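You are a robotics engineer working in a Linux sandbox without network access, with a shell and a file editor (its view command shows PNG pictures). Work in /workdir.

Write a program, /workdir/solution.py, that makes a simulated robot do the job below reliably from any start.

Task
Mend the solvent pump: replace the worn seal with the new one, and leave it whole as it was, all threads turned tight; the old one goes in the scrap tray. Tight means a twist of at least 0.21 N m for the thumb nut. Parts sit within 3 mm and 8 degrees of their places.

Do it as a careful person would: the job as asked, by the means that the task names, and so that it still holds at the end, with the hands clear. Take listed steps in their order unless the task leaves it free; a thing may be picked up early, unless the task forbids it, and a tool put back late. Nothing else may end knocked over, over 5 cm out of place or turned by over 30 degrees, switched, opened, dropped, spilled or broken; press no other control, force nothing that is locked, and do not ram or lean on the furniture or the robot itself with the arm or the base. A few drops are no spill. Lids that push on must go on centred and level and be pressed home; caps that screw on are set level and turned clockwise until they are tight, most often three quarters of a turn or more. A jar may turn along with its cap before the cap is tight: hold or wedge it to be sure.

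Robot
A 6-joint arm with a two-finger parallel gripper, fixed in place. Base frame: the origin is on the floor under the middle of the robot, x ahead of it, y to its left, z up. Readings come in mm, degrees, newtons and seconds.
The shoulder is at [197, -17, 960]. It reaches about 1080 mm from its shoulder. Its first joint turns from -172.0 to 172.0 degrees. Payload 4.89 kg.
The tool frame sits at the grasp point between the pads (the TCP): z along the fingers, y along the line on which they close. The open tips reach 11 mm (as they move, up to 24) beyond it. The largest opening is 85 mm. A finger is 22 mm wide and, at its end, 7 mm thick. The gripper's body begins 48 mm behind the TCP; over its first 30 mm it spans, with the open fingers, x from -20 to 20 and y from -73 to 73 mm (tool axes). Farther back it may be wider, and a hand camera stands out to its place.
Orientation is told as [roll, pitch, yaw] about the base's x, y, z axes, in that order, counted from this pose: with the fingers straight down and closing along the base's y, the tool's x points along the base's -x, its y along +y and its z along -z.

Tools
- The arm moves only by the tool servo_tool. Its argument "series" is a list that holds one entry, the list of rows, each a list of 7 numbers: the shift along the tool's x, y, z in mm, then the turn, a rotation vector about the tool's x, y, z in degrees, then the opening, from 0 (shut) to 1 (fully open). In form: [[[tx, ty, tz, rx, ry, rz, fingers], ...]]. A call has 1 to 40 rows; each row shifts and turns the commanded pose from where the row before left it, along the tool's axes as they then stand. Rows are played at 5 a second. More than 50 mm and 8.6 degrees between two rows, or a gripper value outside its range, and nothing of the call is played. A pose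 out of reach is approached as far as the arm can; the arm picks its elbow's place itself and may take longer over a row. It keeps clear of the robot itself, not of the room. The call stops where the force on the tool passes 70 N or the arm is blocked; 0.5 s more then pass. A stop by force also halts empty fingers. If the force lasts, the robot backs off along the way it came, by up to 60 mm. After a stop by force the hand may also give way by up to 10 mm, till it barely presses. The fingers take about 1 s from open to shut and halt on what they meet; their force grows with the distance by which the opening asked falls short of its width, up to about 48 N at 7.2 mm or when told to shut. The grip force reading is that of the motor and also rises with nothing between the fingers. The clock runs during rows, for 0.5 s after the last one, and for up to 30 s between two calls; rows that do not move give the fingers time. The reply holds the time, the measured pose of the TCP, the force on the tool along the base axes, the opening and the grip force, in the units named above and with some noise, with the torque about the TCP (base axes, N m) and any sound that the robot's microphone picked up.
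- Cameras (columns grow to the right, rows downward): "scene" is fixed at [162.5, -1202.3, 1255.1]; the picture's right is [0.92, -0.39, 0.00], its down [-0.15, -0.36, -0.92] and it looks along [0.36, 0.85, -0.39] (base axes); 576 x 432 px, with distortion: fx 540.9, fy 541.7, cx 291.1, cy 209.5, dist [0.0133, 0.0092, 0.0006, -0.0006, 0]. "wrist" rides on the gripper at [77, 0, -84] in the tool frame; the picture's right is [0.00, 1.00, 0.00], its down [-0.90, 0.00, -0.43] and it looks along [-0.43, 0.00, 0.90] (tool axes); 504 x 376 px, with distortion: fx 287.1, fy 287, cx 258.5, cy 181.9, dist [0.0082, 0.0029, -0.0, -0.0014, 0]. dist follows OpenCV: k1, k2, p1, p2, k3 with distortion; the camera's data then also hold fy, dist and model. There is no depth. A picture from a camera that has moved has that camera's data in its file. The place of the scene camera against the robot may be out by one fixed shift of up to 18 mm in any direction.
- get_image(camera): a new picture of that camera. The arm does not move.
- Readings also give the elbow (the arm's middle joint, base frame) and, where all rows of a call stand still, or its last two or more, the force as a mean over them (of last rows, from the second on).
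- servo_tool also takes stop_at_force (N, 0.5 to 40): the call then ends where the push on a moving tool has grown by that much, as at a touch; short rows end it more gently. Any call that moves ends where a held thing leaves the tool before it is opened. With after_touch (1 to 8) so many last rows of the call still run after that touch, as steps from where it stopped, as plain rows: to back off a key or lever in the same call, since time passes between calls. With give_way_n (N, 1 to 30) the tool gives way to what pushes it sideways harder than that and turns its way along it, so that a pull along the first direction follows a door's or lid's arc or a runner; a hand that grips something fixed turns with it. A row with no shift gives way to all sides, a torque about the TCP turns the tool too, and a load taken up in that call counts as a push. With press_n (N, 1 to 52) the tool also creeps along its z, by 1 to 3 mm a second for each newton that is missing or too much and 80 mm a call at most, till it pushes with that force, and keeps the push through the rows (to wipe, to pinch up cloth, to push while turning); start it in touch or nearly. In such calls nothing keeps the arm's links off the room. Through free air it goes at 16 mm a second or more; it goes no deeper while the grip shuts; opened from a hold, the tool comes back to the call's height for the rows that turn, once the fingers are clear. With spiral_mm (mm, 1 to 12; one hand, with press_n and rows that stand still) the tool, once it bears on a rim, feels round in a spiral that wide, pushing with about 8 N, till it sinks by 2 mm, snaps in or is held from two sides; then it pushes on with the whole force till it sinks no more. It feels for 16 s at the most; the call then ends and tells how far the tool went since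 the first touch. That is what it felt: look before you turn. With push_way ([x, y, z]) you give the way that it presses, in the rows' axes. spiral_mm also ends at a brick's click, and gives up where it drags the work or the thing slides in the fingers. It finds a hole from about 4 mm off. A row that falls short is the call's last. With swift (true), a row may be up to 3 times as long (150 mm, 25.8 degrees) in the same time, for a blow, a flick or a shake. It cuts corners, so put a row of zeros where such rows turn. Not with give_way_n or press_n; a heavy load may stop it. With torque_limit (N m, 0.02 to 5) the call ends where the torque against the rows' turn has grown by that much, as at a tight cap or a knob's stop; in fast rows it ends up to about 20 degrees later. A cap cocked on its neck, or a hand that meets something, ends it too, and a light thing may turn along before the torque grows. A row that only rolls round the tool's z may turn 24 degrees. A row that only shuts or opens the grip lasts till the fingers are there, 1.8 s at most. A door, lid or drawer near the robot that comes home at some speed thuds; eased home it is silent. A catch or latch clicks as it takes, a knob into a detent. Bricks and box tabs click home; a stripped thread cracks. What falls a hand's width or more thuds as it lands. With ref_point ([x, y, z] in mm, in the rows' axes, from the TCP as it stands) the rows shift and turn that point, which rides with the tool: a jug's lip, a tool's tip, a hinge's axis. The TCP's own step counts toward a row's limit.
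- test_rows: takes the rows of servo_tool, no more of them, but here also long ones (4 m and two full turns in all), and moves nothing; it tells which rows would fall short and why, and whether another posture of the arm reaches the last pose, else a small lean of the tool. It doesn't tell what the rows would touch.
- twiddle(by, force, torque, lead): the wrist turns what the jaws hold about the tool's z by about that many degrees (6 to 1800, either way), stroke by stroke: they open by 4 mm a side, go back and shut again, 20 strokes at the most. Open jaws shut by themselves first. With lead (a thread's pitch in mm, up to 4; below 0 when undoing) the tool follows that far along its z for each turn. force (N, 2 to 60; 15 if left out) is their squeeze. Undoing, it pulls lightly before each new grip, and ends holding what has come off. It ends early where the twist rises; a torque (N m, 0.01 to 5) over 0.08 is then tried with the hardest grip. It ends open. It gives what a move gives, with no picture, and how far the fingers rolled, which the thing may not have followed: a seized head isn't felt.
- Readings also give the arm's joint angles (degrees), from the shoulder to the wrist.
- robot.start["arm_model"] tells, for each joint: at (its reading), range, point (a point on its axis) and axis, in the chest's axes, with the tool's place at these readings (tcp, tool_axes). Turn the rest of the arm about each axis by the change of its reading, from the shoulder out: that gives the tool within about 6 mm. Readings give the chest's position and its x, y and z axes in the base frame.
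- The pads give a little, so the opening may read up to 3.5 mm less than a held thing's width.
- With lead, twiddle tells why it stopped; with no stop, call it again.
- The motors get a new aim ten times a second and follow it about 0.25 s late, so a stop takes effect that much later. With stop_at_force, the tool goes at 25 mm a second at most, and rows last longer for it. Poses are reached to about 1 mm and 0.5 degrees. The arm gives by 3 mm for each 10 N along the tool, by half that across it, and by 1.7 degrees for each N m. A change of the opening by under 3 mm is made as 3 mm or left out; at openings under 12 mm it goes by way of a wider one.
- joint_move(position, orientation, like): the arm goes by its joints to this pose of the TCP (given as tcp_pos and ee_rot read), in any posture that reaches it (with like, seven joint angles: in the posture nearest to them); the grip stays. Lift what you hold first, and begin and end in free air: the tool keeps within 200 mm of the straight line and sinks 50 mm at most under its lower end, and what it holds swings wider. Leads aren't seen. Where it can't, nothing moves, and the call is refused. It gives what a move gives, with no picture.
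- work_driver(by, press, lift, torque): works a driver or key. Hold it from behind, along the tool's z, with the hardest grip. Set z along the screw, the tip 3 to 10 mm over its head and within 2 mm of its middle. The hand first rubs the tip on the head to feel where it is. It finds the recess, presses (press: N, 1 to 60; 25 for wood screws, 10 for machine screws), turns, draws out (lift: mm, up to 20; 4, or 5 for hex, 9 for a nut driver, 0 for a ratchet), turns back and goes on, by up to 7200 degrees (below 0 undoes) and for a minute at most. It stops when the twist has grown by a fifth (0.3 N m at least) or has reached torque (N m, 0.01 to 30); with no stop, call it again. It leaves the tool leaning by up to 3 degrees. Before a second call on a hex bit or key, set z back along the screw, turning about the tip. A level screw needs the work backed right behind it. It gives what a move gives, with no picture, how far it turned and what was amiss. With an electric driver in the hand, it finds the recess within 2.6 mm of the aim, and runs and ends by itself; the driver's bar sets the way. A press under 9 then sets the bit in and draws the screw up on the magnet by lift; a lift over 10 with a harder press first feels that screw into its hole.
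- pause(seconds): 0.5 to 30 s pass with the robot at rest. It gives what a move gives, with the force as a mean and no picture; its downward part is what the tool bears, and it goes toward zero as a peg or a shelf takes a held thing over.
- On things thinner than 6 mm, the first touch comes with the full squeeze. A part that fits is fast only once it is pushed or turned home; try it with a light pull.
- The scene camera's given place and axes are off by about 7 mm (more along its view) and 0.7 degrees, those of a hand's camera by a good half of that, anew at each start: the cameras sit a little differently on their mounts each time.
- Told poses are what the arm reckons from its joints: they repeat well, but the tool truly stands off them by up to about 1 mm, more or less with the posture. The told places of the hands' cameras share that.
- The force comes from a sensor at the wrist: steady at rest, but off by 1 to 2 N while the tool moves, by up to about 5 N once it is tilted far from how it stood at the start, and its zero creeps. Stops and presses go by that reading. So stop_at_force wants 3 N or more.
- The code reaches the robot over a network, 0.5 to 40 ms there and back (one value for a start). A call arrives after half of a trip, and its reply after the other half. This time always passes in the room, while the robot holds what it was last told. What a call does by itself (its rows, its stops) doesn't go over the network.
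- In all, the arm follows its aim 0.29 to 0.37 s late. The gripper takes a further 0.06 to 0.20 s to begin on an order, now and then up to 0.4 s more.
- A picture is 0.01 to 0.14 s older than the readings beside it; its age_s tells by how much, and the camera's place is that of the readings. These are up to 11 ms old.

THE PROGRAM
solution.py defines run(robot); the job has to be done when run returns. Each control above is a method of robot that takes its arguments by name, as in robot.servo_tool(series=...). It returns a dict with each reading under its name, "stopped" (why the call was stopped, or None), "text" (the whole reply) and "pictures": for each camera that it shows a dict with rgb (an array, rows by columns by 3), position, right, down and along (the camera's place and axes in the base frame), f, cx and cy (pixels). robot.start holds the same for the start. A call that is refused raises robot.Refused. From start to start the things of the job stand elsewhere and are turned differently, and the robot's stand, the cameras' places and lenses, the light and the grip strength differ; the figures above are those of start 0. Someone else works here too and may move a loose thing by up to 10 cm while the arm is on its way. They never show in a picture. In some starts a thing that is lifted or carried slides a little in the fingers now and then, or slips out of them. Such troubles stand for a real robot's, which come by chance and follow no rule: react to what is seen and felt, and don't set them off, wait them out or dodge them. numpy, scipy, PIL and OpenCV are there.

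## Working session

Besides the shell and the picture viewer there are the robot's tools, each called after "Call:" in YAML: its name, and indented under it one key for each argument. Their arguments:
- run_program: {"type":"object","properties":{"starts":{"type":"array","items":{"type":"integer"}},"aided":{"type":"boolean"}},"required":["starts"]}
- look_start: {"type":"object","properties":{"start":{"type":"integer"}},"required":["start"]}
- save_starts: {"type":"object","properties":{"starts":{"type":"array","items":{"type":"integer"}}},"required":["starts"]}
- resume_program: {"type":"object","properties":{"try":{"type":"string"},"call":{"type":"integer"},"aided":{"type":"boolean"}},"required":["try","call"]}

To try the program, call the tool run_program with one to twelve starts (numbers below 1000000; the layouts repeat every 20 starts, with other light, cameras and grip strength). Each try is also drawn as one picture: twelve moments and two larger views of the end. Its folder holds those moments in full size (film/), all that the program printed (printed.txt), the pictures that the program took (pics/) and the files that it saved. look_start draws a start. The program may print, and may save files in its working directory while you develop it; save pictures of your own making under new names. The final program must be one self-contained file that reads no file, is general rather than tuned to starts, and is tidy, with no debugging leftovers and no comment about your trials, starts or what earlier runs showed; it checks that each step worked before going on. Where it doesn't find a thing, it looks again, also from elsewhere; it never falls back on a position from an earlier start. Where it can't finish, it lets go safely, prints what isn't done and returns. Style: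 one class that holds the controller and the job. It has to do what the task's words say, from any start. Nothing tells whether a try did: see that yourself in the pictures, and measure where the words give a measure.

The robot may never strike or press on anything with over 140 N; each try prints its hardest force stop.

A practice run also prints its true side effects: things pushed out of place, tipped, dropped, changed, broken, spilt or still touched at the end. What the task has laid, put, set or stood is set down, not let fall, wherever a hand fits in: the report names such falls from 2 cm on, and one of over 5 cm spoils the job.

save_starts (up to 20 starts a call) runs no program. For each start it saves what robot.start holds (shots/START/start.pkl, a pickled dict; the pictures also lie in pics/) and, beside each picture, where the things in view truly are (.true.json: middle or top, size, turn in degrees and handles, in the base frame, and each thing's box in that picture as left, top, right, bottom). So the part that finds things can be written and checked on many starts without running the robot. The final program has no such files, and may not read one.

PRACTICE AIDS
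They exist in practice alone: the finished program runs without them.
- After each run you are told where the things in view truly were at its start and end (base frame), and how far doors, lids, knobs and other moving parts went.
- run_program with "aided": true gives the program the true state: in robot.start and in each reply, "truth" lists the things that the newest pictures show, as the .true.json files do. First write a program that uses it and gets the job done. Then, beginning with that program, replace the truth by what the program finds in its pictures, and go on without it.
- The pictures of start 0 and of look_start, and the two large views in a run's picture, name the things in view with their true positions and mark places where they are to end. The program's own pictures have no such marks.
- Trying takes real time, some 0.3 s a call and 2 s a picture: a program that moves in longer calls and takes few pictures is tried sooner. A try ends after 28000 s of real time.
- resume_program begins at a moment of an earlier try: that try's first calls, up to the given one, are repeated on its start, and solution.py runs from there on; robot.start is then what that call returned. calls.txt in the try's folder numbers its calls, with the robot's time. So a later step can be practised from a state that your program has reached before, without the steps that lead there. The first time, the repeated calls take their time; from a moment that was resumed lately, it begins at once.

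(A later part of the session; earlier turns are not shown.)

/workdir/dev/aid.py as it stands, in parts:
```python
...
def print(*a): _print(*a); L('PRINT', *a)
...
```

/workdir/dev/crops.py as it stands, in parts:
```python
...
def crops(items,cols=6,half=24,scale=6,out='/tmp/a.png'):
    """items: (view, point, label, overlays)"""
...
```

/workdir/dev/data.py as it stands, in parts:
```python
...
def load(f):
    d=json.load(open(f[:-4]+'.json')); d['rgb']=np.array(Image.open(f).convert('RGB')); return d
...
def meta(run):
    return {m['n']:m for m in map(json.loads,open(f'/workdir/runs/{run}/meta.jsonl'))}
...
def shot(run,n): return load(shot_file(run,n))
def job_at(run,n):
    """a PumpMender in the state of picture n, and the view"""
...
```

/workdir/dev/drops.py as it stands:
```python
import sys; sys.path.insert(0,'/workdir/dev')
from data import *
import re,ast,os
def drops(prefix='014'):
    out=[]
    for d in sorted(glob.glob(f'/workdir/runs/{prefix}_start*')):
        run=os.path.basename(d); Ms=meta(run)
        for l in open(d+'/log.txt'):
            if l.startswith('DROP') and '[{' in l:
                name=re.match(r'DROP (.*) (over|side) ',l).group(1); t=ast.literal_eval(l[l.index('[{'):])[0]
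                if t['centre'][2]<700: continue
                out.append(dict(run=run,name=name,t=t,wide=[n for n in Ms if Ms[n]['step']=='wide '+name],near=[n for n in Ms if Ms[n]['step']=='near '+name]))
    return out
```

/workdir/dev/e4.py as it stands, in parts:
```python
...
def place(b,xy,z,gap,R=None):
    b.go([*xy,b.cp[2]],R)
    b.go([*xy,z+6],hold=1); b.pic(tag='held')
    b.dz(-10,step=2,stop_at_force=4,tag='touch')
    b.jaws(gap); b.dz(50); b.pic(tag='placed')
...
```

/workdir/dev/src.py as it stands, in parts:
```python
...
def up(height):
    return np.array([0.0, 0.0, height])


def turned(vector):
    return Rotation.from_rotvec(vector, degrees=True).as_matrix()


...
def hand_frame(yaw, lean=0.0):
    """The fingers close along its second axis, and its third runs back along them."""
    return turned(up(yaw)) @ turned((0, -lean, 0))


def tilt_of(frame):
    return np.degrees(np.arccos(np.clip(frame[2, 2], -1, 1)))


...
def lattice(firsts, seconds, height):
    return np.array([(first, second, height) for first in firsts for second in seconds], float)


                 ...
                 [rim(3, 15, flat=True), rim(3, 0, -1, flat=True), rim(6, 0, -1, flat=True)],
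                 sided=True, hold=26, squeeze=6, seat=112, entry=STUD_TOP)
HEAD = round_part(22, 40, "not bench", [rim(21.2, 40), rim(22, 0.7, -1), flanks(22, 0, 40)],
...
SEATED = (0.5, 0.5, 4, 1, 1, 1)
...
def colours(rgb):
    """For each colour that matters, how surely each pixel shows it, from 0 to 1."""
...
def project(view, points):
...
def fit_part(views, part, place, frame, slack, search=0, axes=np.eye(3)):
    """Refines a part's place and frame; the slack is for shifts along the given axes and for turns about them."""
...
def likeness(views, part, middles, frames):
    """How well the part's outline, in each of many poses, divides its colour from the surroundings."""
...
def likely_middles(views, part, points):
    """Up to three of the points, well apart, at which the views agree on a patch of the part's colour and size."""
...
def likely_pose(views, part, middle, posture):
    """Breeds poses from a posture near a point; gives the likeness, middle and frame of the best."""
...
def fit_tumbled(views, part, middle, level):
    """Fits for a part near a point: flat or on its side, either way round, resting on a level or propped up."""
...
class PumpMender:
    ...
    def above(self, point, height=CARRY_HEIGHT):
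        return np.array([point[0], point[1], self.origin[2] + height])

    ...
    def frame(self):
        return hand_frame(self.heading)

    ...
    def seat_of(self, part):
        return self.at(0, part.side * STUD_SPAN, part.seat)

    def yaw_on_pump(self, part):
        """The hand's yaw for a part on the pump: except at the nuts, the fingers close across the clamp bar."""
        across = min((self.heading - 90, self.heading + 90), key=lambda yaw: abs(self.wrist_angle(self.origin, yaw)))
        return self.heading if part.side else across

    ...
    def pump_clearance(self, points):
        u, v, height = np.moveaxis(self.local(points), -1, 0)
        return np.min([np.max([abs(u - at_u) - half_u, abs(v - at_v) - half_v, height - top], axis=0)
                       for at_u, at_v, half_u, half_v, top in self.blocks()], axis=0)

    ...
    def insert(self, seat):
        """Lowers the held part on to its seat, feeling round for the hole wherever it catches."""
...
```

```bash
        points = self.above(around, 0) + np.vstack([lattice(steps, steps, level) for level in range(6, 150, 5)])
        gap, others = self.pump_clearance(points), KDTree(self.others(part))
        points = points[(gap > 3) & ((gap < 30) | (self.local(points)[:, 2] < 40))]
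        points = points[others.query(points, distance_upper_bound=12)[0] > 11]
        fits = [fit for middle in likely_middles(views, part, points)
                for fit in fit_tumbled(views, part, middle, self.origin[2])
                if fit.match > 0.35 and others.query(middle_of(part, fit))[0] > 8]
        return max(fits, key=lambda fit: fit.match + 0.3 * fit.likeness + 0.08 * fit.resting, default=None)

    def examine(self, part):
        """Finds where and how a tumbled part has come to rest."""
        self.robot.pause(seconds=2)
        for around in [part.place] + [point for point, _ in self.lookouts()[:5]]:
            rough = self.best_fit(part, around, 220, CARRY_HEIGHT + 70)
            fit = rough and self.best_fit(part, middle_of(part, rough), 40, CARRY_HEIGHT)
            if fit:
                part.place, part.frame = fit.place, fit.frame
                part.tumbled = not fit.resting or tilt_of(fit.frame) > 5
                return
        raise Mishap(f"the {part.name} is nowhere to be seen")

    def is_seated(self, part):
        """Whether a view from one side or another shows a part on its seat."""
        seat, yaw = self.seat_of(part), self.yaw_on_pump(part)
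        for turn in (0, -90):
            view = self.look_from(seat - 30 * hand_frame(self.heading + turn)[:, 0], self.heading + turn)
            fit = fit_part([view], part, seat, hand_frame(yaw), SEATED, 3)
            if fit.match > 0.5 and abs(fit.place[2] - seat[2]) < 3:
                return True
        return False

    def held_offset(self):
        """From the TCP to the underside of the held part, as the camera sees it now."""
        part, hand = self.held.part, self.axes() @ FINGERS_DOWN
        expected = self.position() + hand @ self.held.place
        fit = fit_part([self.look()], part, expected, hand, HELD, 12, hand)
        if fit.match < 0.4:
            return expected - self.position()
        if tilt_of(hand.T @ fit.frame) > 5:
            raise Mishap(f"the {part.name} hangs askew in the fingers")
        return fit.place - self.position()

    # ------------------------------------------------------------ finding the pump

    def pump_guesses(self, view):
        found = candidates(view, PUMP_PROBES, range(0, 360, 4), self.above(self.pivot, 0), 1100, 80)
        return [(score, place, heading + 180 * (abs(wrap(heading - self.polar(place)[0])) > 90))
                for score, place, heading in found]

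    def swing_to(self, point, yaw):
        """Goes round the robot, high up, to a point that may lie far off."""
        (start, near), (end, far) = self.polar(self.aim), self.polar(point)
        for share in np.linspace(0, 1, int(abs(end - start) // 50) + 2)[1:]:
            waypoint = self.pivot + hand_frame(start + share * (end - start)) @ (near + share * (far - near), 0, 0)
            self.travel(waypoint, yaw - (1 - share) * (end - start), SURVEY_HEIGHT)

    def find_pump(self):
        """Tries what looks like the pump in the scene picture, then all round the robot; gives a view of it."""
        self.set_jaws(FULL_OPENING)
        guesses = [(place - hand_frame(heading) @ (40, 0, 0), heading)
                   for _, place, heading in self.pump_guesses(self.picture("scene"))[:2]]
        guesses += [(self.pivot + hand_frame(bearing) @ (560, 0, 0), bearing) for bearing in range(-100, 101, 25)]
        for point, yaw in guesses:
            if self.polar(point)[1] > 300 and self.overreach(self.above(point, SURVEY_HEIGHT)) < 0:
                self.swing_to(point, yaw)
                view = self.picture()
                for score, place, heading in self.pump_guesses(view)[:1]:
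                    if score > 0.15:
                        self.origin, self.heading = place, heading
                        return view
        raise Mishap("the pump is nowhere to be seen")

    def fit_pump(self, views):
        """Fits the pump's place and heading, and with them how the camera truly sits on the hand."""
        def draw(values):
            return [drawn(remounted(view, values[3:]), PUMP_EDGES, self.above(values, 0), hand_frame(values[2]))
                    for view in views]

        slack = np.array([10, 10, 5, 4, 4, 4, 0.5, 0.5, 0.5])
        fits = []
        for depth, turn in product((0, -7, 7, -14, 14), (0, -3, 3)):
            fits.append(fit_edges(draw, np.r_[self.origin[:2], self.heading + turn, 0, 0, depth, 0, 0, 0], slack, 24))
            if fits[-1][0] > 0.8:
                break
        match, values = max(fits, key=lambda fit: fit[0])
        if match < 0.65:
            raise Mishap("the close views do not match the pump")
        self.origin, self.heading, self.mount = self.above(values, 0), values[2], values[3:]

    def measure_pump(self):
        """Finds the pump, looks at it from three sides, and feels the height of a stud."""
        views = [self.find_pump()]
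        for wrist in (105, 0, -105):
            self.travel(self.origin, self.wrist_angle(self.origin, wrist))
            views.append(self.picture())
        self.fit_pump(views)
        self.opening = 0.0
        stud = self.at(0, -STUD_SPAN, STUD_TOP + 24)
        self.travel(stud, self.heading)
        self.go(stud + up(12), stop_at_force=4)
        if not self.move(stud - up(15), step=1.5, stop_at_force=4):
            raise Mishap("the stud is not where it was seen")
        self.origin = self.origin + up(self.position()[2] - stud[2])
        self.rise()
        self.fit_pump(views)
        for part in self.parts:
            if part.on_pump:
                self.note_seated(part)

    def survey(self):
        """Maps the bench and makes sure that the new seal and the tray are there."""
        views = [self.look_from(point, yaw, SURVEY_HEIGHT) for point, yaw in self.lookouts()[:3]]
        for thing in (self.new_seal, self.tray):
            if not any(self.sight(thing, view, self.origin, 520) for view in views):
                self.find(thing)

    # ------------------------------------------------------------ handling parts on the bench

    def touchdown(self, hand):
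        """Where the TCP is, from a spot on the bench, when the held part or a fingertip comes down on it."""
        points = np.vstack([outline_of(self.held.part, self.held), hand_outline(self.held.gap)]) @ hand.T
        middle = hand @ middle_of(self.held.part, self.held)
        return -np.array([middle[0], middle[1], points[:, 2].min()])

    def parking_place(self):
        """The bare spot nearest to the pump with room for the held part and the hand, the yaw for it,
        and the lean that brings the part most nearly upright."""
        part = self.held.part
        lean = min(LEANS, key=lambda lean: tilt_of(hand_frame(0, lean) @ self.held.frame) + abs(lean) / 4)
        leans = {lean, -30 * np.sign(lean)}
        spots = self.origin + lattice(range(10, 241, 10), range(-360, 361, 10), 0) @ self.frame().T
        spots = spots[[self.polar(spot)[1] > 330 and self.overreach(spot) < -100 for spot in spots]]
        yaws = self.heading + np.array(range(0, 360, 30) if lean else (0, 90, -90))
        shapes = []
        for yaw in yaws:
            footprint = lattice((-part.half_length, 0, part.half_length), (0,), 0) @ hand_frame(yaw).T
            hands = [self.touchdown(hand_frame(yaw, each)) + hand_outline(self.held.gap + JAW_PLAY) @ hand_frame(yaw, each).T
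                     for each in leans]
            shapes.append(np.vstack([footprint] + hands))
        room = self.clearance(spots[:, None, None] + np.array(shapes), part)
        room = np.minimum(room[..., :3].min(-1) - part.radius - 45, room[..., 3:].min(-1) - 20)
        cost = np.linalg.norm(spots - self.at(40, 0), axis=1)[:, None] - 10 * np.minimum(room, 0)
        cost += abs(wrap(yaws - heading_of(self.aim_axes))) / 10
        for spot, yaw in zip(*np.unravel_index(np.argsort(cost, axis=None), cost.shape)):
            if all(self.suits_arm(spots[spot] + up(part.hold), yaws[yaw], each) for each in leans):
                return spots[spot], yaws[yaw], lean
        raise Mishap(f"there is no room on the bench for the {part.name}")

    def set_down(self, spot, yaw, lean):
        """Lowers the held part until it stands, and lets go."""
        part, hand = self.held.part, hand_frame(yaw, lean)
        standing = spot + self.touchdown(hand)
        self.travel(standing, yaw, lean=lean)
        self.go(standing + up(26), step=25)
        if not self.move(standing - up(12), step=3, stop_at_force=4):
            raise Mishap(f"nothing took the weight of the {part.name}")
        if self.position()[2] > standing[2] + 10:
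            self.bare &= np.linalg.norm(self.map_cells() - spot, axis=-1) > 20
            raise Mishap(f"something lies where the {part.name} was to go")
        part.place, part.frame = standing + hand @ self.held.place, hand @ self.held.frame
        part.tumbled = part.tumbled or bool(lean)
        self.release()

    def park(self):
        """Sets the held part down on the bare bench; a bar that stands on its edge is then tipped flat."""
        part = self.held.part
        self.set_down(*self.parking_place())
        if part is self.bar and abs(part.frame[2, 1]) > 0.7:
            self.go(self.above(self.aim, FINGER_REACH + 20), step=10)
            self.move(self.aim + 24 * self.aim_axes[:, 1], step=4, stop_at_force=10)
        self.rise()

    def best_grasp(self, part):
        """The grasp that holds a part squarely and most nearly upright, and leaves the hand room."""
        middle, outline = middle_of(part, part), outline_of(part, part)
        axis = part.frame[:, 0 if part.half_length else 2]
        along = axis if part.tumbled else part.frame[:, 0]
        heading = np.degrees(np.arctan2(along[1], along[0]))
        grasps = []
        for turn, lean in product(range(-180, 180, 10), LEANS):
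            hand = hand_frame(heading + turn, lean)
            width = np.ptp(outline @ hand[:, 1])
            if 0.1 < abs(axis @ hand[:, 1]) < 0.99 or width > 70 or not self.suits_arm(middle, heading + turn, lean):
                continue
            if part.half_length:
                width = part.height if abs(part.frame[:, 2] @ hand[:, 1]) > 0.7 else 2 * part.radius
            centre = middle + hand[:, 1] * (np.ptp(outline @ hand[:, 1]) / 2 + ((outline - middle) @ hand[:, 1]).min())
            askew = tilt_of(hand.T @ part.frame) * (part is not self.worn_seal)
            for aside in (0, -5, 5, -10, 10):
                corner = middle[2] + aside * hand[2, 0] - FINGER_WIDTH / 2 * abs(hand[2, 0])
                back = max(part.hold - part.middle, FINGER_REACH + (outline[:, 2].min() + 2.4 - corner) / hand[2, 2])
                cost = askew + 15 * bool(lean) + abs(turn) / 60 + abs(aside) + 2 * max(0.0, back - 20.5) ** 2
                grasps.append(SimpleNamespace(point=centre + hand @ (aside, 0, back), yaw=heading + turn, lean=lean,
                                              hand=hand, width=width, cost=cost,
                                              opening=np.ptp(outline @ hand[:, 1]) + JAW_PLAY))
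        if not grasps:
            raise Mishap(f"the {part.name} lies where the hand cannot take it")
        hands = np.array([grasp.point + hand_outline(grasp.opening) @ grasp.hand.T for grasp in grasps])
        room = self.clearance(hands, part).min(1)
        cost = [grasp.cost for grasp in grasps] - np.clip(room, 2, 12) - 12 * np.minimum(room, 2)
        return grasps[cost.argmin()]

    def pick_up(self, part):
        """Takes a loose part; a standing one is looked at once more just before the fingers go down round it."""
        standing = not part.tumbled
        self.find(part) if standing else self.examine(part)
        grasp = self.best_grasp(part)
        point, yaw, back = grasp.point, grasp.yaw, grasp.hand[:, 2]
        self.opening = grasp.opening
        self.travel(point + back * (part.height + 35), yaw, lean=grasp.lean)
        self.go(point + back * (part.height + 35))
        if standing:
            place, heading = part.place, heading_of(part.frame)
            if not self.sight(part, self.look(), place, 10):
                raise Mishap(f"the {part.name} is no longer where it was")
            point, yaw = point + part.place - place, yaw + heading_of(part.frame) - heading
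        self.go(point + back * (part.height + 12), yaw)
        if self.move(point, step=5, stop_at_force=6) and np.linalg.norm(self.position() - point) > 5:
            raise Mishap(f"the fingers met something on their way to the {part.name}")
        self.grip(part, grasp.width)

    def take(self, part):
        """Gets a part into the hand, from its seat or from wherever it lies."""
        if part.tumbled and self.is_seated(part):
            self.note_seated(part)
        self.pull_off(part) if part.on_pump else self.pick_up(part)
        self.rise()

    def take_upright(self, part):
        """Takes a part; a tumbled one is laid down anew, each time more upright, until it stands."""
        for _ in range(ATTEMPTS):
            self.take(part)
            if not part.tumbled and not self.lean:
                return
            self.park()
        raise Mishap(f"the {part.name} will not stand upright")

    # ------------------------------------------------------------ taking the pump apart

    def stroke(self, nut, height, angle, pull=0.0, **options):
        """Lets go of a nut, winds the wrist back, grips it again at a height and turns it; tells if it was stopped."""
        self.opening = 2 * nut.radius + 12
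        rows = [self.row(), self.row((self.seat_of(nut) + up(height) - self.aim) @ self.aim_axes)]
        self.servo(rows + self.roll_rows(-np.sign(angle) * STROKE / 2 - self.now["joint angles"][-1]) + [self.row()])
        self.opening = 2 * nut.radius - nut.squeeze
        rows = [self.row()] + self.roll_rows(angle, PITCH) + [self.row(up(-pull)), self.row()]
        stopped = self.servo(rows, **options)
        self.check_grip(nut, 2 * nut.radius - 0.5)
        return stopped

    def unscrew(self, nut):
        """Turns a nut anticlockwise, stroke by stroke, until it follows a light pull."""
        for count in range(12):
            height = nut.hold + min(THREAD_LENGTH, count * PITCH * STROKE / 360)
            self.stroke(nut, height, -STROKE, pull=4.0)
            if self.position()[2] - self.seat_of(nut)[2] - height > 3.5:
                nut.place = self.position() - up(nut.hold)
                return
            self.servo([self.row(up(4.0))])
        raise Mishap(f"the {nut.name} does not come off its stud")

    def reach_for(self, part, yaw):
        """Brings the open fingers down round a part that sits on the pump."""
        point = self.seat_of(part) + up(part.hold)
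        self.rise()
        self.opening = 2 * part.radius + JAW_PLAY
        self.travel(point, yaw)
        self.go(point + up(min(part.height, 30) + 14))
        self.go(point, step=5, stop_at_force=6)

    def pull_off(self, part):
        self.reach_for(part, self.yaw_on_pump(part))
        if part.side:
            self.unscrew(part)
        self.grip(part, 2 * part.radius)

    def take_off(self, part):
        self.look_from(self.at(40, 0), self.heading, SURVEY_HEIGHT)
        self.take(part)
        self.park()

    def in_tray(self, seal):
        """Whether a view from one side or another shows the seal inside the tray."""
        for turn in (0, -90):
            view = self.look_from(self.tray.place, self.heading + turn, CARRY_HEIGHT + 30)
            if self.sight(self.tray, view, self.tray.place, 130):
                floor = self.tray.place + lattice(range(-44, 45, 2), range(-30, 31, 2), 10) @ self.tray.frame.T
                disc = np.vstack([circle(radius, 12) for radius in (7, 10)])
                covered = sample(view.colours[seal.colour], project(view, floor[:, None] + disc)).mean(1)
                if covered.max() > 0.5:
                    seal.place = floor[covered.argmax()] - up(6)
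                    return True
        return False

    def scrap(self, seal):
        if seal.tumbled and self.in_tray(seal):
            return
        self.find(self.tray)
        self.take(seal)
        bearing = self.polar(self.tray.place)[0]
        lean = np.degrees(np.arcsin(np.clip(self.overreach(self.above(self.tray.place)) / WRIST_LENGTH, 0, 0.5)))
        self.set_down(self.tray.place + up(4), bearing if lean else self.heading, lean)
        seal.tumbled = True
        if not self.in_tray(seal):
            raise Mishap(f"the {seal.name} is not in the tray")

    # ------------------------------------------------------------ putting it together

    def insert(self, seat):
        """Lowers the held part on to its seat, feeling round for the hole wherever it catches."""
        part = self.held.part
        yaw = self.yaw_on_pump(part)
        self.travel(seat, yaw)
        home = seat - self.held_offset()
        self.go(home + up(self.origin[2] + part.entry + 6 - seat[2]), yaw, step=20)
        for _ in range(4):
            stopped = self.move(home - up(10), yaw, step=2, stop_at_force=5)
            if stopped and self.position()[2] < home[2] + 4:
                return
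            if not stopped:
                break
            self.servo([self.row()] * 3, press_n=8, spiral_mm=4)
            home[:2] = self.position()[:2]
        raise Mishap(f"the {part.name} does not go on")

    def run_down(self, nut):
        """Turns a nut that rests on its thread clockwise until it meets the bar."""
        for count in range(12):
            height = nut.hold + 1 + max(0.0, THREAD_LENGTH - count * PITCH * STROKE / 360)
            if self.stroke(nut, height, STROKE, torque_limit=0.15):
                self.set_jaws(2 * nut.radius + JAW_PLAY)
                return
        raise Mishap(f"the {nut.name} does not run down its thread")

    def put_on(self, part):
        self.take_upright(part)
        self.insert(self.seat_of(part) + up(THREAD_LENGTH if part.side else 0))
        self.note_seated(part)
        self.release()
        if part.side:
            self.run_down(part)
        if not self.is_seated(part):
            raise Mishap(f"the {part.name} does not sit right")

    def tighten(self, nut):
        """With the hardest grip, turns a nut on in small steps until it holds against the twist."""
        self.reach_for(nut, self.wrist_angle(self.seat_of(nut), -60))
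        resting, tight_steps = self.now["wrist_torque"][2], 0
        self.set_jaws(12)
        self.check_grip(nut, 2 * nut.radius - 0.5)
        for _ in range(60):
            self.servo(self.roll_rows(3.0) + [self.row()])
            tight_steps += self.now["wrist_torque"][2] - resting > TIGHT
            if tight_steps == 3:
                self.set_jaws(2 * nut.radius + JAW_PLAY)
                return
        raise Mishap(f"the {nut.name} does not get tight")

    # ------------------------------------------------------------ the job

    def recover(self):
        """Gets back to an empty hand, clear of everything."""
        if self.held:
            self.rise()
            self.park()
        elif self.aim[2] < self.origin[2] + CARRY_HEIGHT - 3:
            if self.opening < self.now["finger_gap"] - 2:
                self.set_jaws(self.now["finger_gap"] + JAW_PLAY)
            self.rise()

    def withdraw(self):
        self.travel(self.aim, heading_of(self.aim_axes), SURVEY_HEIGHT)

    def persist(self, action, *things):
        """Tries a step until it works, clearing up after each mishap; tells whether it did."""
        for _ in range(ATTEMPTS):
            try:
                self.recover()
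                action(*things)
                return True
            except (Mishap, self.robot.Refused) as mishap:
                print(f"Setback: {mishap}.")
        return False

    def mend(self):
        steps = [("find the pump", self.measure_pump), ("find the new seal and the scrap tray", self.survey)]
        steps += [(f"take off the {part.name}", self.take_off, part) for part in (*self.nuts, self.bar, self.head)]
        steps += [("put the worn seal in the scrap tray", self.scrap, self.worn_seal)]
        steps += [(f"put on the {part.name}", self.put_on, part)
                  for part in (self.new_seal, self.head, self.bar, *self.nuts)]
        steps += [(f"tighten the {nut.name}", self.tighten, nut) for nut in self.nuts]
        while steps and self.persist(*steps[0][1:]):
            steps.pop(0)
        self.persist(self.withdraw)
        print("Not done: " + "; ".join(step[0] for step in steps) + "." if steps else "The pump is mended.")


def run(robot):
    PumpMender(robot).mend()
E
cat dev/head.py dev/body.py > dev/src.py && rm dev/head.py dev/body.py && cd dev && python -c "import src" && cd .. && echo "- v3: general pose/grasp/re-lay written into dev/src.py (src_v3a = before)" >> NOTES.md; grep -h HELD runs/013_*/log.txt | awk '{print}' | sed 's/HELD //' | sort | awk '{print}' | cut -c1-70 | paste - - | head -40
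```

```text
clamp bar tool [-0.1, -0.4, 26.1] gripped_at 26	clamp bar tool [-0.2, -0.0, 25.0] gripped_at 26
clamp bar tool [-0.4, 0.1, 27.2] gripped_at 26	clamp bar tool [-0.4, 0.3, 27.2] gripped_at 26
clamp bar tool [-0.5, -0.3, 26.3] gripped_at 26	clamp bar tool [-0.7, -0.1, 31.3] gripped_at 30
clamp bar tool [-0.7, 0.4, 27.4] gripped_at 26	clamp bar tool [-1.2, 0.1, 26.7] gripped_at 26
clamp bar tool [-1.3, -0.2, 26.0] gripped_at 26	clamp bar tool [1.0, 0.2, 26.7] gripped_at 26
clamp bar tool [2.8, 0.1, 27.7] gripped_at 26	left thumb nut tool [-0.1, -0.1, 25.5] gripped_at 26
left thumb nut tool [-0.1, 0.3, 25.5] gripped_at 26	left thumb nut tool [-0.3, -0.1, 24.6] gripped_at 26
left thumb nut tool [-0.5, -0.2, 24.8] gripped_at 26	left thumb nut tool [0.1, 0.0, 25.4] gripped_at 26
left thumb nut tool [0.1, 0.1, 25.3] gripped_at 26	left thumb nut tool [0.4, 0.3, 25.5] gripped_at 26
left thumb nut tool [0.6, -0.2, 25.2] gripped_at 26	left thumb nut tool [1.0, -0.0, 25.6] gripped_at 26
left thumb nut tool [1.3, 0.3, 23.9] gripped_at 26	left thumb nut tool [1.5, -0.2, 25.3] gripped_at 26
new seal tool [-0.1, -0.3, 27.5] gripped_at 26	new seal tool [-0.3, 0.1, 26.1] gripped_at 26
new seal tool [-0.6, 0.0, 26.8] gripped_at 26	new seal tool [-0.6, 0.1, 25.2] gripped_at 26
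new seal tool [-0.7, 0.1, 26.3] gripped_at 26	new seal tool [-1.2, -0.1, 26.4] gripped_at 26
new seal tool [-1.3, 0.2, 24.2] gripped_at 26	new seal tool [-1.4, -0.2, 27.0] gripped_at 26
new seal tool [0.3, -0.2, 26.1] gripped_at 26	new seal tool [0.3, 0.1, 26.2] gripped_at 26
new seal tool [0.5, 0.1, 26.7] gripped_at 26	pump head tool [-0.1, -0.4, 40.4] gripped_at 40
pump head tool [-0.3, 0.3, 40.8] gripped_at 40	pump head tool [-0.4, 0.6, 41.0] gripped_at 40
pump head tool [-0.5, 0.2, 41.0] gripped_at 40	pump head tool [-0.6, -0.1, 40.8] gripped_at 40
pump head tool [-1.5, -0.5, 40.7] gripped_at 40	pump head tool [0.3, 0.1, 40.2] gripped_at 40
pump head tool [0.4, -0.4, 40.9] gripped_at 40	pump head tool [0.8, 0.0, 40.3] gripped_at 40
pump head tool [1.3, 0.2, 40.6] gripped_at 40	pump head tool [1.6, 0.3, 41.8] gripped_at 40
right thumb nut tool [-0.0, -0.2, 25.0] gripped_at 26	right thumb nut tool [-0.0, -0.2, 25.4] gripped_at 26
right thumb nut tool [-0.3, 0.2, 25.7] gripped_at 26	right thumb nut tool [-0.8, 0.3, 25.6] gripped_at 26
right thumb nut tool [-1.0, 0.2, 25.6] gripped_at 26	right thumb nut tool [0.2, -0.3, 25.3] gripped_at 26
right thumb nut tool [0.3, 0.1, 25.0] gripped_at 26	right thumb nut tool [0.4, 0.1, 25.5] gripped_at 26
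right thumb nut tool [0.7, -0.2, 24.8] gripped_at 26	right thumb nut tool [0.7, 0.2, 25.0] gripped_at 26
right thumb nut tool [1.1, -0.1, 25.5] gripped_at 26	
```

```bash
cd /workdir && python - <<'E'
s=open('dev/src.py').read()
s=s.replace("sided=True, hold=26, squeeze=6","sided=True, hold=27, squeeze=6").replace("nut.hold + 1 + max","nut.hold + max")
open('dev/src.py','w').write(s)
E
cat > /tmp/t16.py <<'E'
import os; os.environ['OMP_NUM_THREADS']='1'; os.environ['OPENBLAS_NUM_THREADS']='1'
import sys; sys.path.insert(0,'/workdir/dev')
from data import *; from src import *
from collections import defaultdict
st=defaultdict(list)
for d in sorted(glob.glob(f'/workdir/runs/{sys.argv[1]}_start*')):
    run=os.path.basename(d); Ms=meta(run)
    for n,M in Ms.items():
        if not M['step'].startswith(('put_on','tighten')) or M['held'] or M['cam']!='wrist': continue
        if np.linalg.norm(np.subtract(M['tcp'],M['origin'])[:2])>90: continue
        m,v,_=job_at(run,n)
        name=M['step'].split(' ',1)[1]
        for p in m.parts:
            seat=m.seat_of(p)
            there=any(t['name'] in p.name and np.linalg.norm(np.array(t['centre'])[:2]-seat[:2])<3 and t['centre'][2]>790 for t in M['truth'])
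            if there and p.name!=name: continue
            if not there and 'seal' in p.name and 'seal' not in name: continue
            if not there and 'seal' in p.name: continue
            f=fit_part([v],p,seat,hand_frame(m.yaw_on_pump(p)),SEATED,3)
            st[p.name[-8:],there].append((f.match,f.place[2]-seat[2]))
np.set_printoptions(suppress=True,linewidth=200,precision=2)
for k,a in sorted(st.items()):
    a=np.array(a); print(k,len(a),'match',np.percentile(a[:,0],[0,10,50,90,100]),'dz',np.percentile(a[:,1],[0,50,100]))
E
python /tmp/t16.py 013
cat > /tmp/t14.py <<'E'
import os; os.environ['OMP_NUM_THREADS']='1'; os.environ['OPENBLAS_NUM_THREADS']='1'
import sys,time,pickle; sys.path.insert(0,'/workdir/dev')
from drops import *; from src import *
from multiprocessing import Pool
def one(D):
    out=[]
    for key in sys.argv[2:]:
        if len(D[key])<3: continue
        J=[job_at(D['run'],n) for n in D[key]]; m=J[0][0]; views=[j[1] for j in J]
        part=[p for p in m.parts if p.name==D['name']][0]
        for p in m.parts: p.on_pump=False
        true=np.array(D['t']['centre']); T={(t['name'],*t['centre']) for j in J for t in j[2]['truth']}
        others=np.array([t[1:] for t in T if np.linalg.norm(np.array(t[1:])-true)>6 and t[0]!='scrap tray']).reshape(-1,3)
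        around=np.mean([j[2]['tcp'] for j in J],0); t0=time.time(); R=220 if key=='wide' else 40
        P=np.vstack([lattice(np.arange(-R,R+1,5),np.arange(-R,R+1,5),h) for h in range(6,140,5)])+m.above(around,0)
        g=m.pump_clearance(P)
        P=P[(np.linalg.norm(P[:,None]-others,axis=2)>22).all(1)&(g>3)&((g<30)|(P[:,2]<m.origin[2]+40))]
        fits=[f for mid in likely_middles(views,part,P) for f in fit_tumbled(views,part,mid,m.origin[2])]
        for f in fits:
            f.err=np.linalg.norm(f.place+f.frame@up(31 if 'head' in part.name else part.height/2)-true); f.tilt=tilt_of(f.frame)
        out.append((f"{D['run'][-2:]} {D['name'][-9:]:9s} z{true[2]-740:<3.0f} t{D['t']['tilt']:<3d} {key} d{np.linalg.norm((true-around)[:2]):<3.0f} {time.time()-t0:.0f}s",fits))
    return out
with Pool(2) as P: res=sum(P.map(one,drops(sys.argv[1])),[])
pickle.dump(res,open('/tmp/res.pkl','wb'))
E
cat > /tmp/t15.py <<'E'
import pickle
for h,fits in pickle.load(open('/tmp/res.pkl','rb')):
    fits.sort(key=lambda f:-(f.match+.08*f.resting+.3*f.likeness))
    print(h,'|',' | '.join(f"{'R' if f.resting else 'f'} s{f.likeness:.2f} m{f.match:.2f} e{f.err:<2.0f} t{f.tilt:<3.0f}" for f in fits[:3]))
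E
python /tmp/t14.py 014 near; python /tmp/t15.py
```

```text
('humb nut', False) 79 match [0.14 0.21 0.28 0.36 0.45] dz [-3.6  -0.57  3.86]
('humb nut', True) 22 match [0.78 0.81 0.89 0.93 0.96] dz [-0.21  0.48  0.99]
('lamp bar', False) 23 match [0.18 0.22 0.3  0.37 0.52] dz [-3.65 -1.51  2.09]
('lamp bar', True) 11 match [0.62 0.67 0.71 0.77 0.78] dz [-1.89 -0.91  0.18]
('new seal', True) 11 match [0.63 0.64 0.8  0.83 0.87] dz [-1.08  0.07  1.53]
('ump head', False) 12 match [0.1  0.11 0.17 0.2  0.21] dz [-0.31  3.58  4.88]
('ump head', True) 11 match [0.8  0.81 0.83 0.87 0.88] dz [-1.62 -0.27  0.89]
40 thumb nut z7   t0   near d1   3s | R s1.08 m0.93 e1  t0   | f s1.08 m0.92 e1  t1   | f s1.08 m0.55 e6  t178
40 thumb nut z7   t0   near d1   3s | R s1.09 m0.99 e1  t0   | R s1.08 m0.99 e1  t0   | f s1.08 m0.95 e2  t3  
40 clamp bar z6   t0   near d1   1s | R s0.73 m0.99 e1  t0   | R s0.70 m0.99 e1  t0   | f s0.73 m0.99 e0  t0  
40 pump head z31  t0   near d0   2s | R s0.84 m0.89 e1  t0   | f s0.84 m0.88 e1  t1   | R s0.60 m0.28 e15 t90 
40 worn seal z6   t0   near d1   2s | R s0.87 m0.96 e1  t0   | R s0.87 m0.96 e1  t0   | f s0.87 m0.96 e0  t2  
40 new seal  z11  t90  near d1   3s | f s0.84 m0.91 e1  t90  | R s0.87 m0.81 e2  t90  | f s0.87 m0.89 e1  t89 
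41 thumb nut z7   t0   near d0   3s | R s1.03 m1.00 e1  t0   | R s1.01 m0.99 e1  t0   | f s1.01 m0.99 e2  t1  
41 thumb nut z15  t127 near d1   1s | R s0.72 m0.65 e4  t90  | R s0.72 m0.65 e2  t90  | R s0.89 m0.53 e8  t0  
41 worn seal z6   t0   near d1   3s | R s0.76 m0.86 e1  t0   | R s0.77 m0.85 e1  t0   | f s0.77 m0.83 e1  t2  
42 thumb nut z7   t180 near d1   3s | f s1.09 m0.87 e3  t0   | R s1.09 m0.77 e1  t180 | R s1.09 m0.76 e1  t180
42 clamp bar z6   t0   near d1   1s | R s0.80 m0.98 e1  t0   | R s0.74 m0.98 e1  t0   | f s0.80 m0.98 e1  t1  
44 thumb nut z7   t0   near d0   4s | R s1.09 m0.96 e1  t0   | R s1.08 m0.96 e1  t0   | f s1.09 m0.92 e2  t5  
44 clamp bar z23  t16  near d0   2s | f s0.59 m0.93 e1  t15  | f s0.55 m0.91 e2  t15  | R s0.61 m0.22 e9  t90 
44 pump head z22  t90  near d0   2s | f s0.54 m0.29 e15 t92  | R s0.60 m0.19 e13 t0   | f s0.54 m0.27 e21 t86 
44 worn seal z6   t180 near d0   2s | R s0.79 m0.89 e0  t0   | R s0.78 m0.87 e0  t0   | f s0.79 m0.90 e1  t6  
45 thumb nut z7   t180 near d0   3s | f s1.09 m0.86 e4  t3   | f s1.10 m0.84 e4  t1   | R s1.09 m0.66 e1  t180
45 pump head z31  t0   near d0   3s | R s0.75 m0.93 e1  t0   | f s0.75 m0.47 e2  t18  | R s0.55 m0.30 e14 t90 
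45 worn seal z11  t90  near d1   2s | R s0.84 m0.85 e1  t90  | R s0.84 m0.85 e1  t90  | f s0.84 m0.87 e0  t90 
45 new seal  z11  t90  near d1   3s | R s1.02 m0.89 e1  t90  | R s1.02 m0.89 e1  t90  | R s1.02 m0.87 e1  t90 
46 thumb nut z18  t90  near d1   1s | f s0.76 m0.92 e1  t88  | f s0.76 m0.73 e6  t93  | R s0.69 m0.52 e12 t0  
46 thumb nut z7   t0   near d1   4s | R s1.10 m0.98 e1  t0   | R s1.09 m0.97 e1  t0   | f s1.09 m0.96 e1  t4  
46 clamp bar z6   t0   near d0   2s | R s0.83 m0.97 e0  t0   | R s0.80 m0.97 e0  t0   | f s0.80 m0.99 e1  t1  
46 pump head z31  t0   near d1   4s | R s0.66 m0.94 e1  t0   | R s0.66 m0.93 e1  t0   | f s0.66 m0.91 e1  t1  
47 thumb nut z122 t23  near d1   2s | f s0.95 m0.92 e1  t20  | f s0.95 m0.48 e5  t162 | f s0.80 m0.25 e4  t84 
47 thumb nut z7   t0   near d1   1s | R s0.92 m0.98 e1  t0   | f s0.92 m0.96 e3  t1   | f s0.92 m0.56 e7  t178
50 clamp bar z6   t0   near d1   1s | R s0.69 m0.96 e1  t0   | R s0.68 m0.95 e1  t0   | f s0.68 m0.97 e1  t2  
50 worn seal z6   t180 near d1   2s | R s0.67 m0.88 e1  t0   | R s0.64 m0.87 e1  t0   | f s0.67 m0.87 e2  t7  
52 thumb nut z11  t0   near d1   3s | f s0.57 m0.96 e2  t1   | f s0.57 m0.94 e2  t6   | f s0.57 m0.56 e8  t172
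52 clamp bar z66  t0   near d0   1s | f s0.64 m0.82 e1  t1   | f s0.63 m0.82 e1  t2   | f s0.49 m0.39 e5  t83 
55 worn seal z6   t0   near d0   2s | R s0.68 m0.85 e1  t0   | R s0.56 m0.86 e1  t0   | f s0.68 m0.84 e2  t5  
55 new seal  z11  t90  near d1   4s | R s1.05 m0.89 e2  t90  | R s1.06 m0.89 e2  t90  | f s1.05 m0.96 e2  t93 
57 new seal  z6   t0   near d1   3s | R s0.97 m0.50 e0  t0   | R s0.97 m0.49 e1  t180 | R s0.92 m0.50 e1  t0  
```

```bash
cd /workdir && cat > /tmp/t17.py <<'E'
import sys; sys.path.insert(0,'/workdir/dev')
from drops import *; from crops import *
it=[]
for D in drops('014'):
    if D['run'][-2:]=='44' and 'head' in D['name']:
        J=[job_at(D['run'],n) for n in D['near']]; m=J[0][0]; V=[j[1] for j in J]; p=m.head; c=np.array(D['t']['centre'])
        P=np.vstack([lattice(np.arange(-40,41,5),np.arange(-40,41,5),h) for h in range(6,40,5)])+m.above(c,0)
        mids=likely_middles(V,p,P); print(np.array(mids)-c)
        s,mid,fr=likely_pose(V,p,mids[0],turned((90,0,0))); print(s,mid-c,fr.round(2))
        for yaw in range(0,360,15):
            F=hand_frame(yaw)@turned((90,0,0)); mm=c-F@up(31-p.middle)
            print(yaw,likeness(V,p,mm[None],F[None]).round(2),end=' ')
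        for n,v in zip(D['near'],V):
            px=project(v,mid-fr@up(p.middle)+p.edges[:,0]@fr.T)
            it.append((shot(D['run'],n)['rgb'],v,c,'',(px,(255,0,0))))
        for n,v in zip(D['near'],V):
            it.append(((np.dstack([v.colours['not bench']]*3)*255).astype(np.uint8),v,c,''))
crops(it,3,55,4)
E
python /tmp/t17.py
```

```text
[[ -5.  -10.   13.9]
 [ 10.   20.  -16.1]]
0.5455502075453674 [  2.91439062 -12.61484184  14.2661733 ] [[-0.36 -0.02 -0.93]
 [-0.93 -0.08  0.36]
 [-0.08  1.    0.01]]
0 [0.24] 15 [0.25] 30 [0.21] 45 [0.2] 60 [0.18] 75 [0.2] 90 [0.22] 105 [0.29] 120 [0.3] 135 [0.32] 150 [0.39] 165 [0.41] 180 [0.33] 195 [0.32] 210 [0.3] 225 [0.31] 240 [0.28] 255 [0.21] 270 [0.2] 285 [0.19] 300 [0.19] 315 [0.17] 330 [0.23] 345 [0.27] 
```

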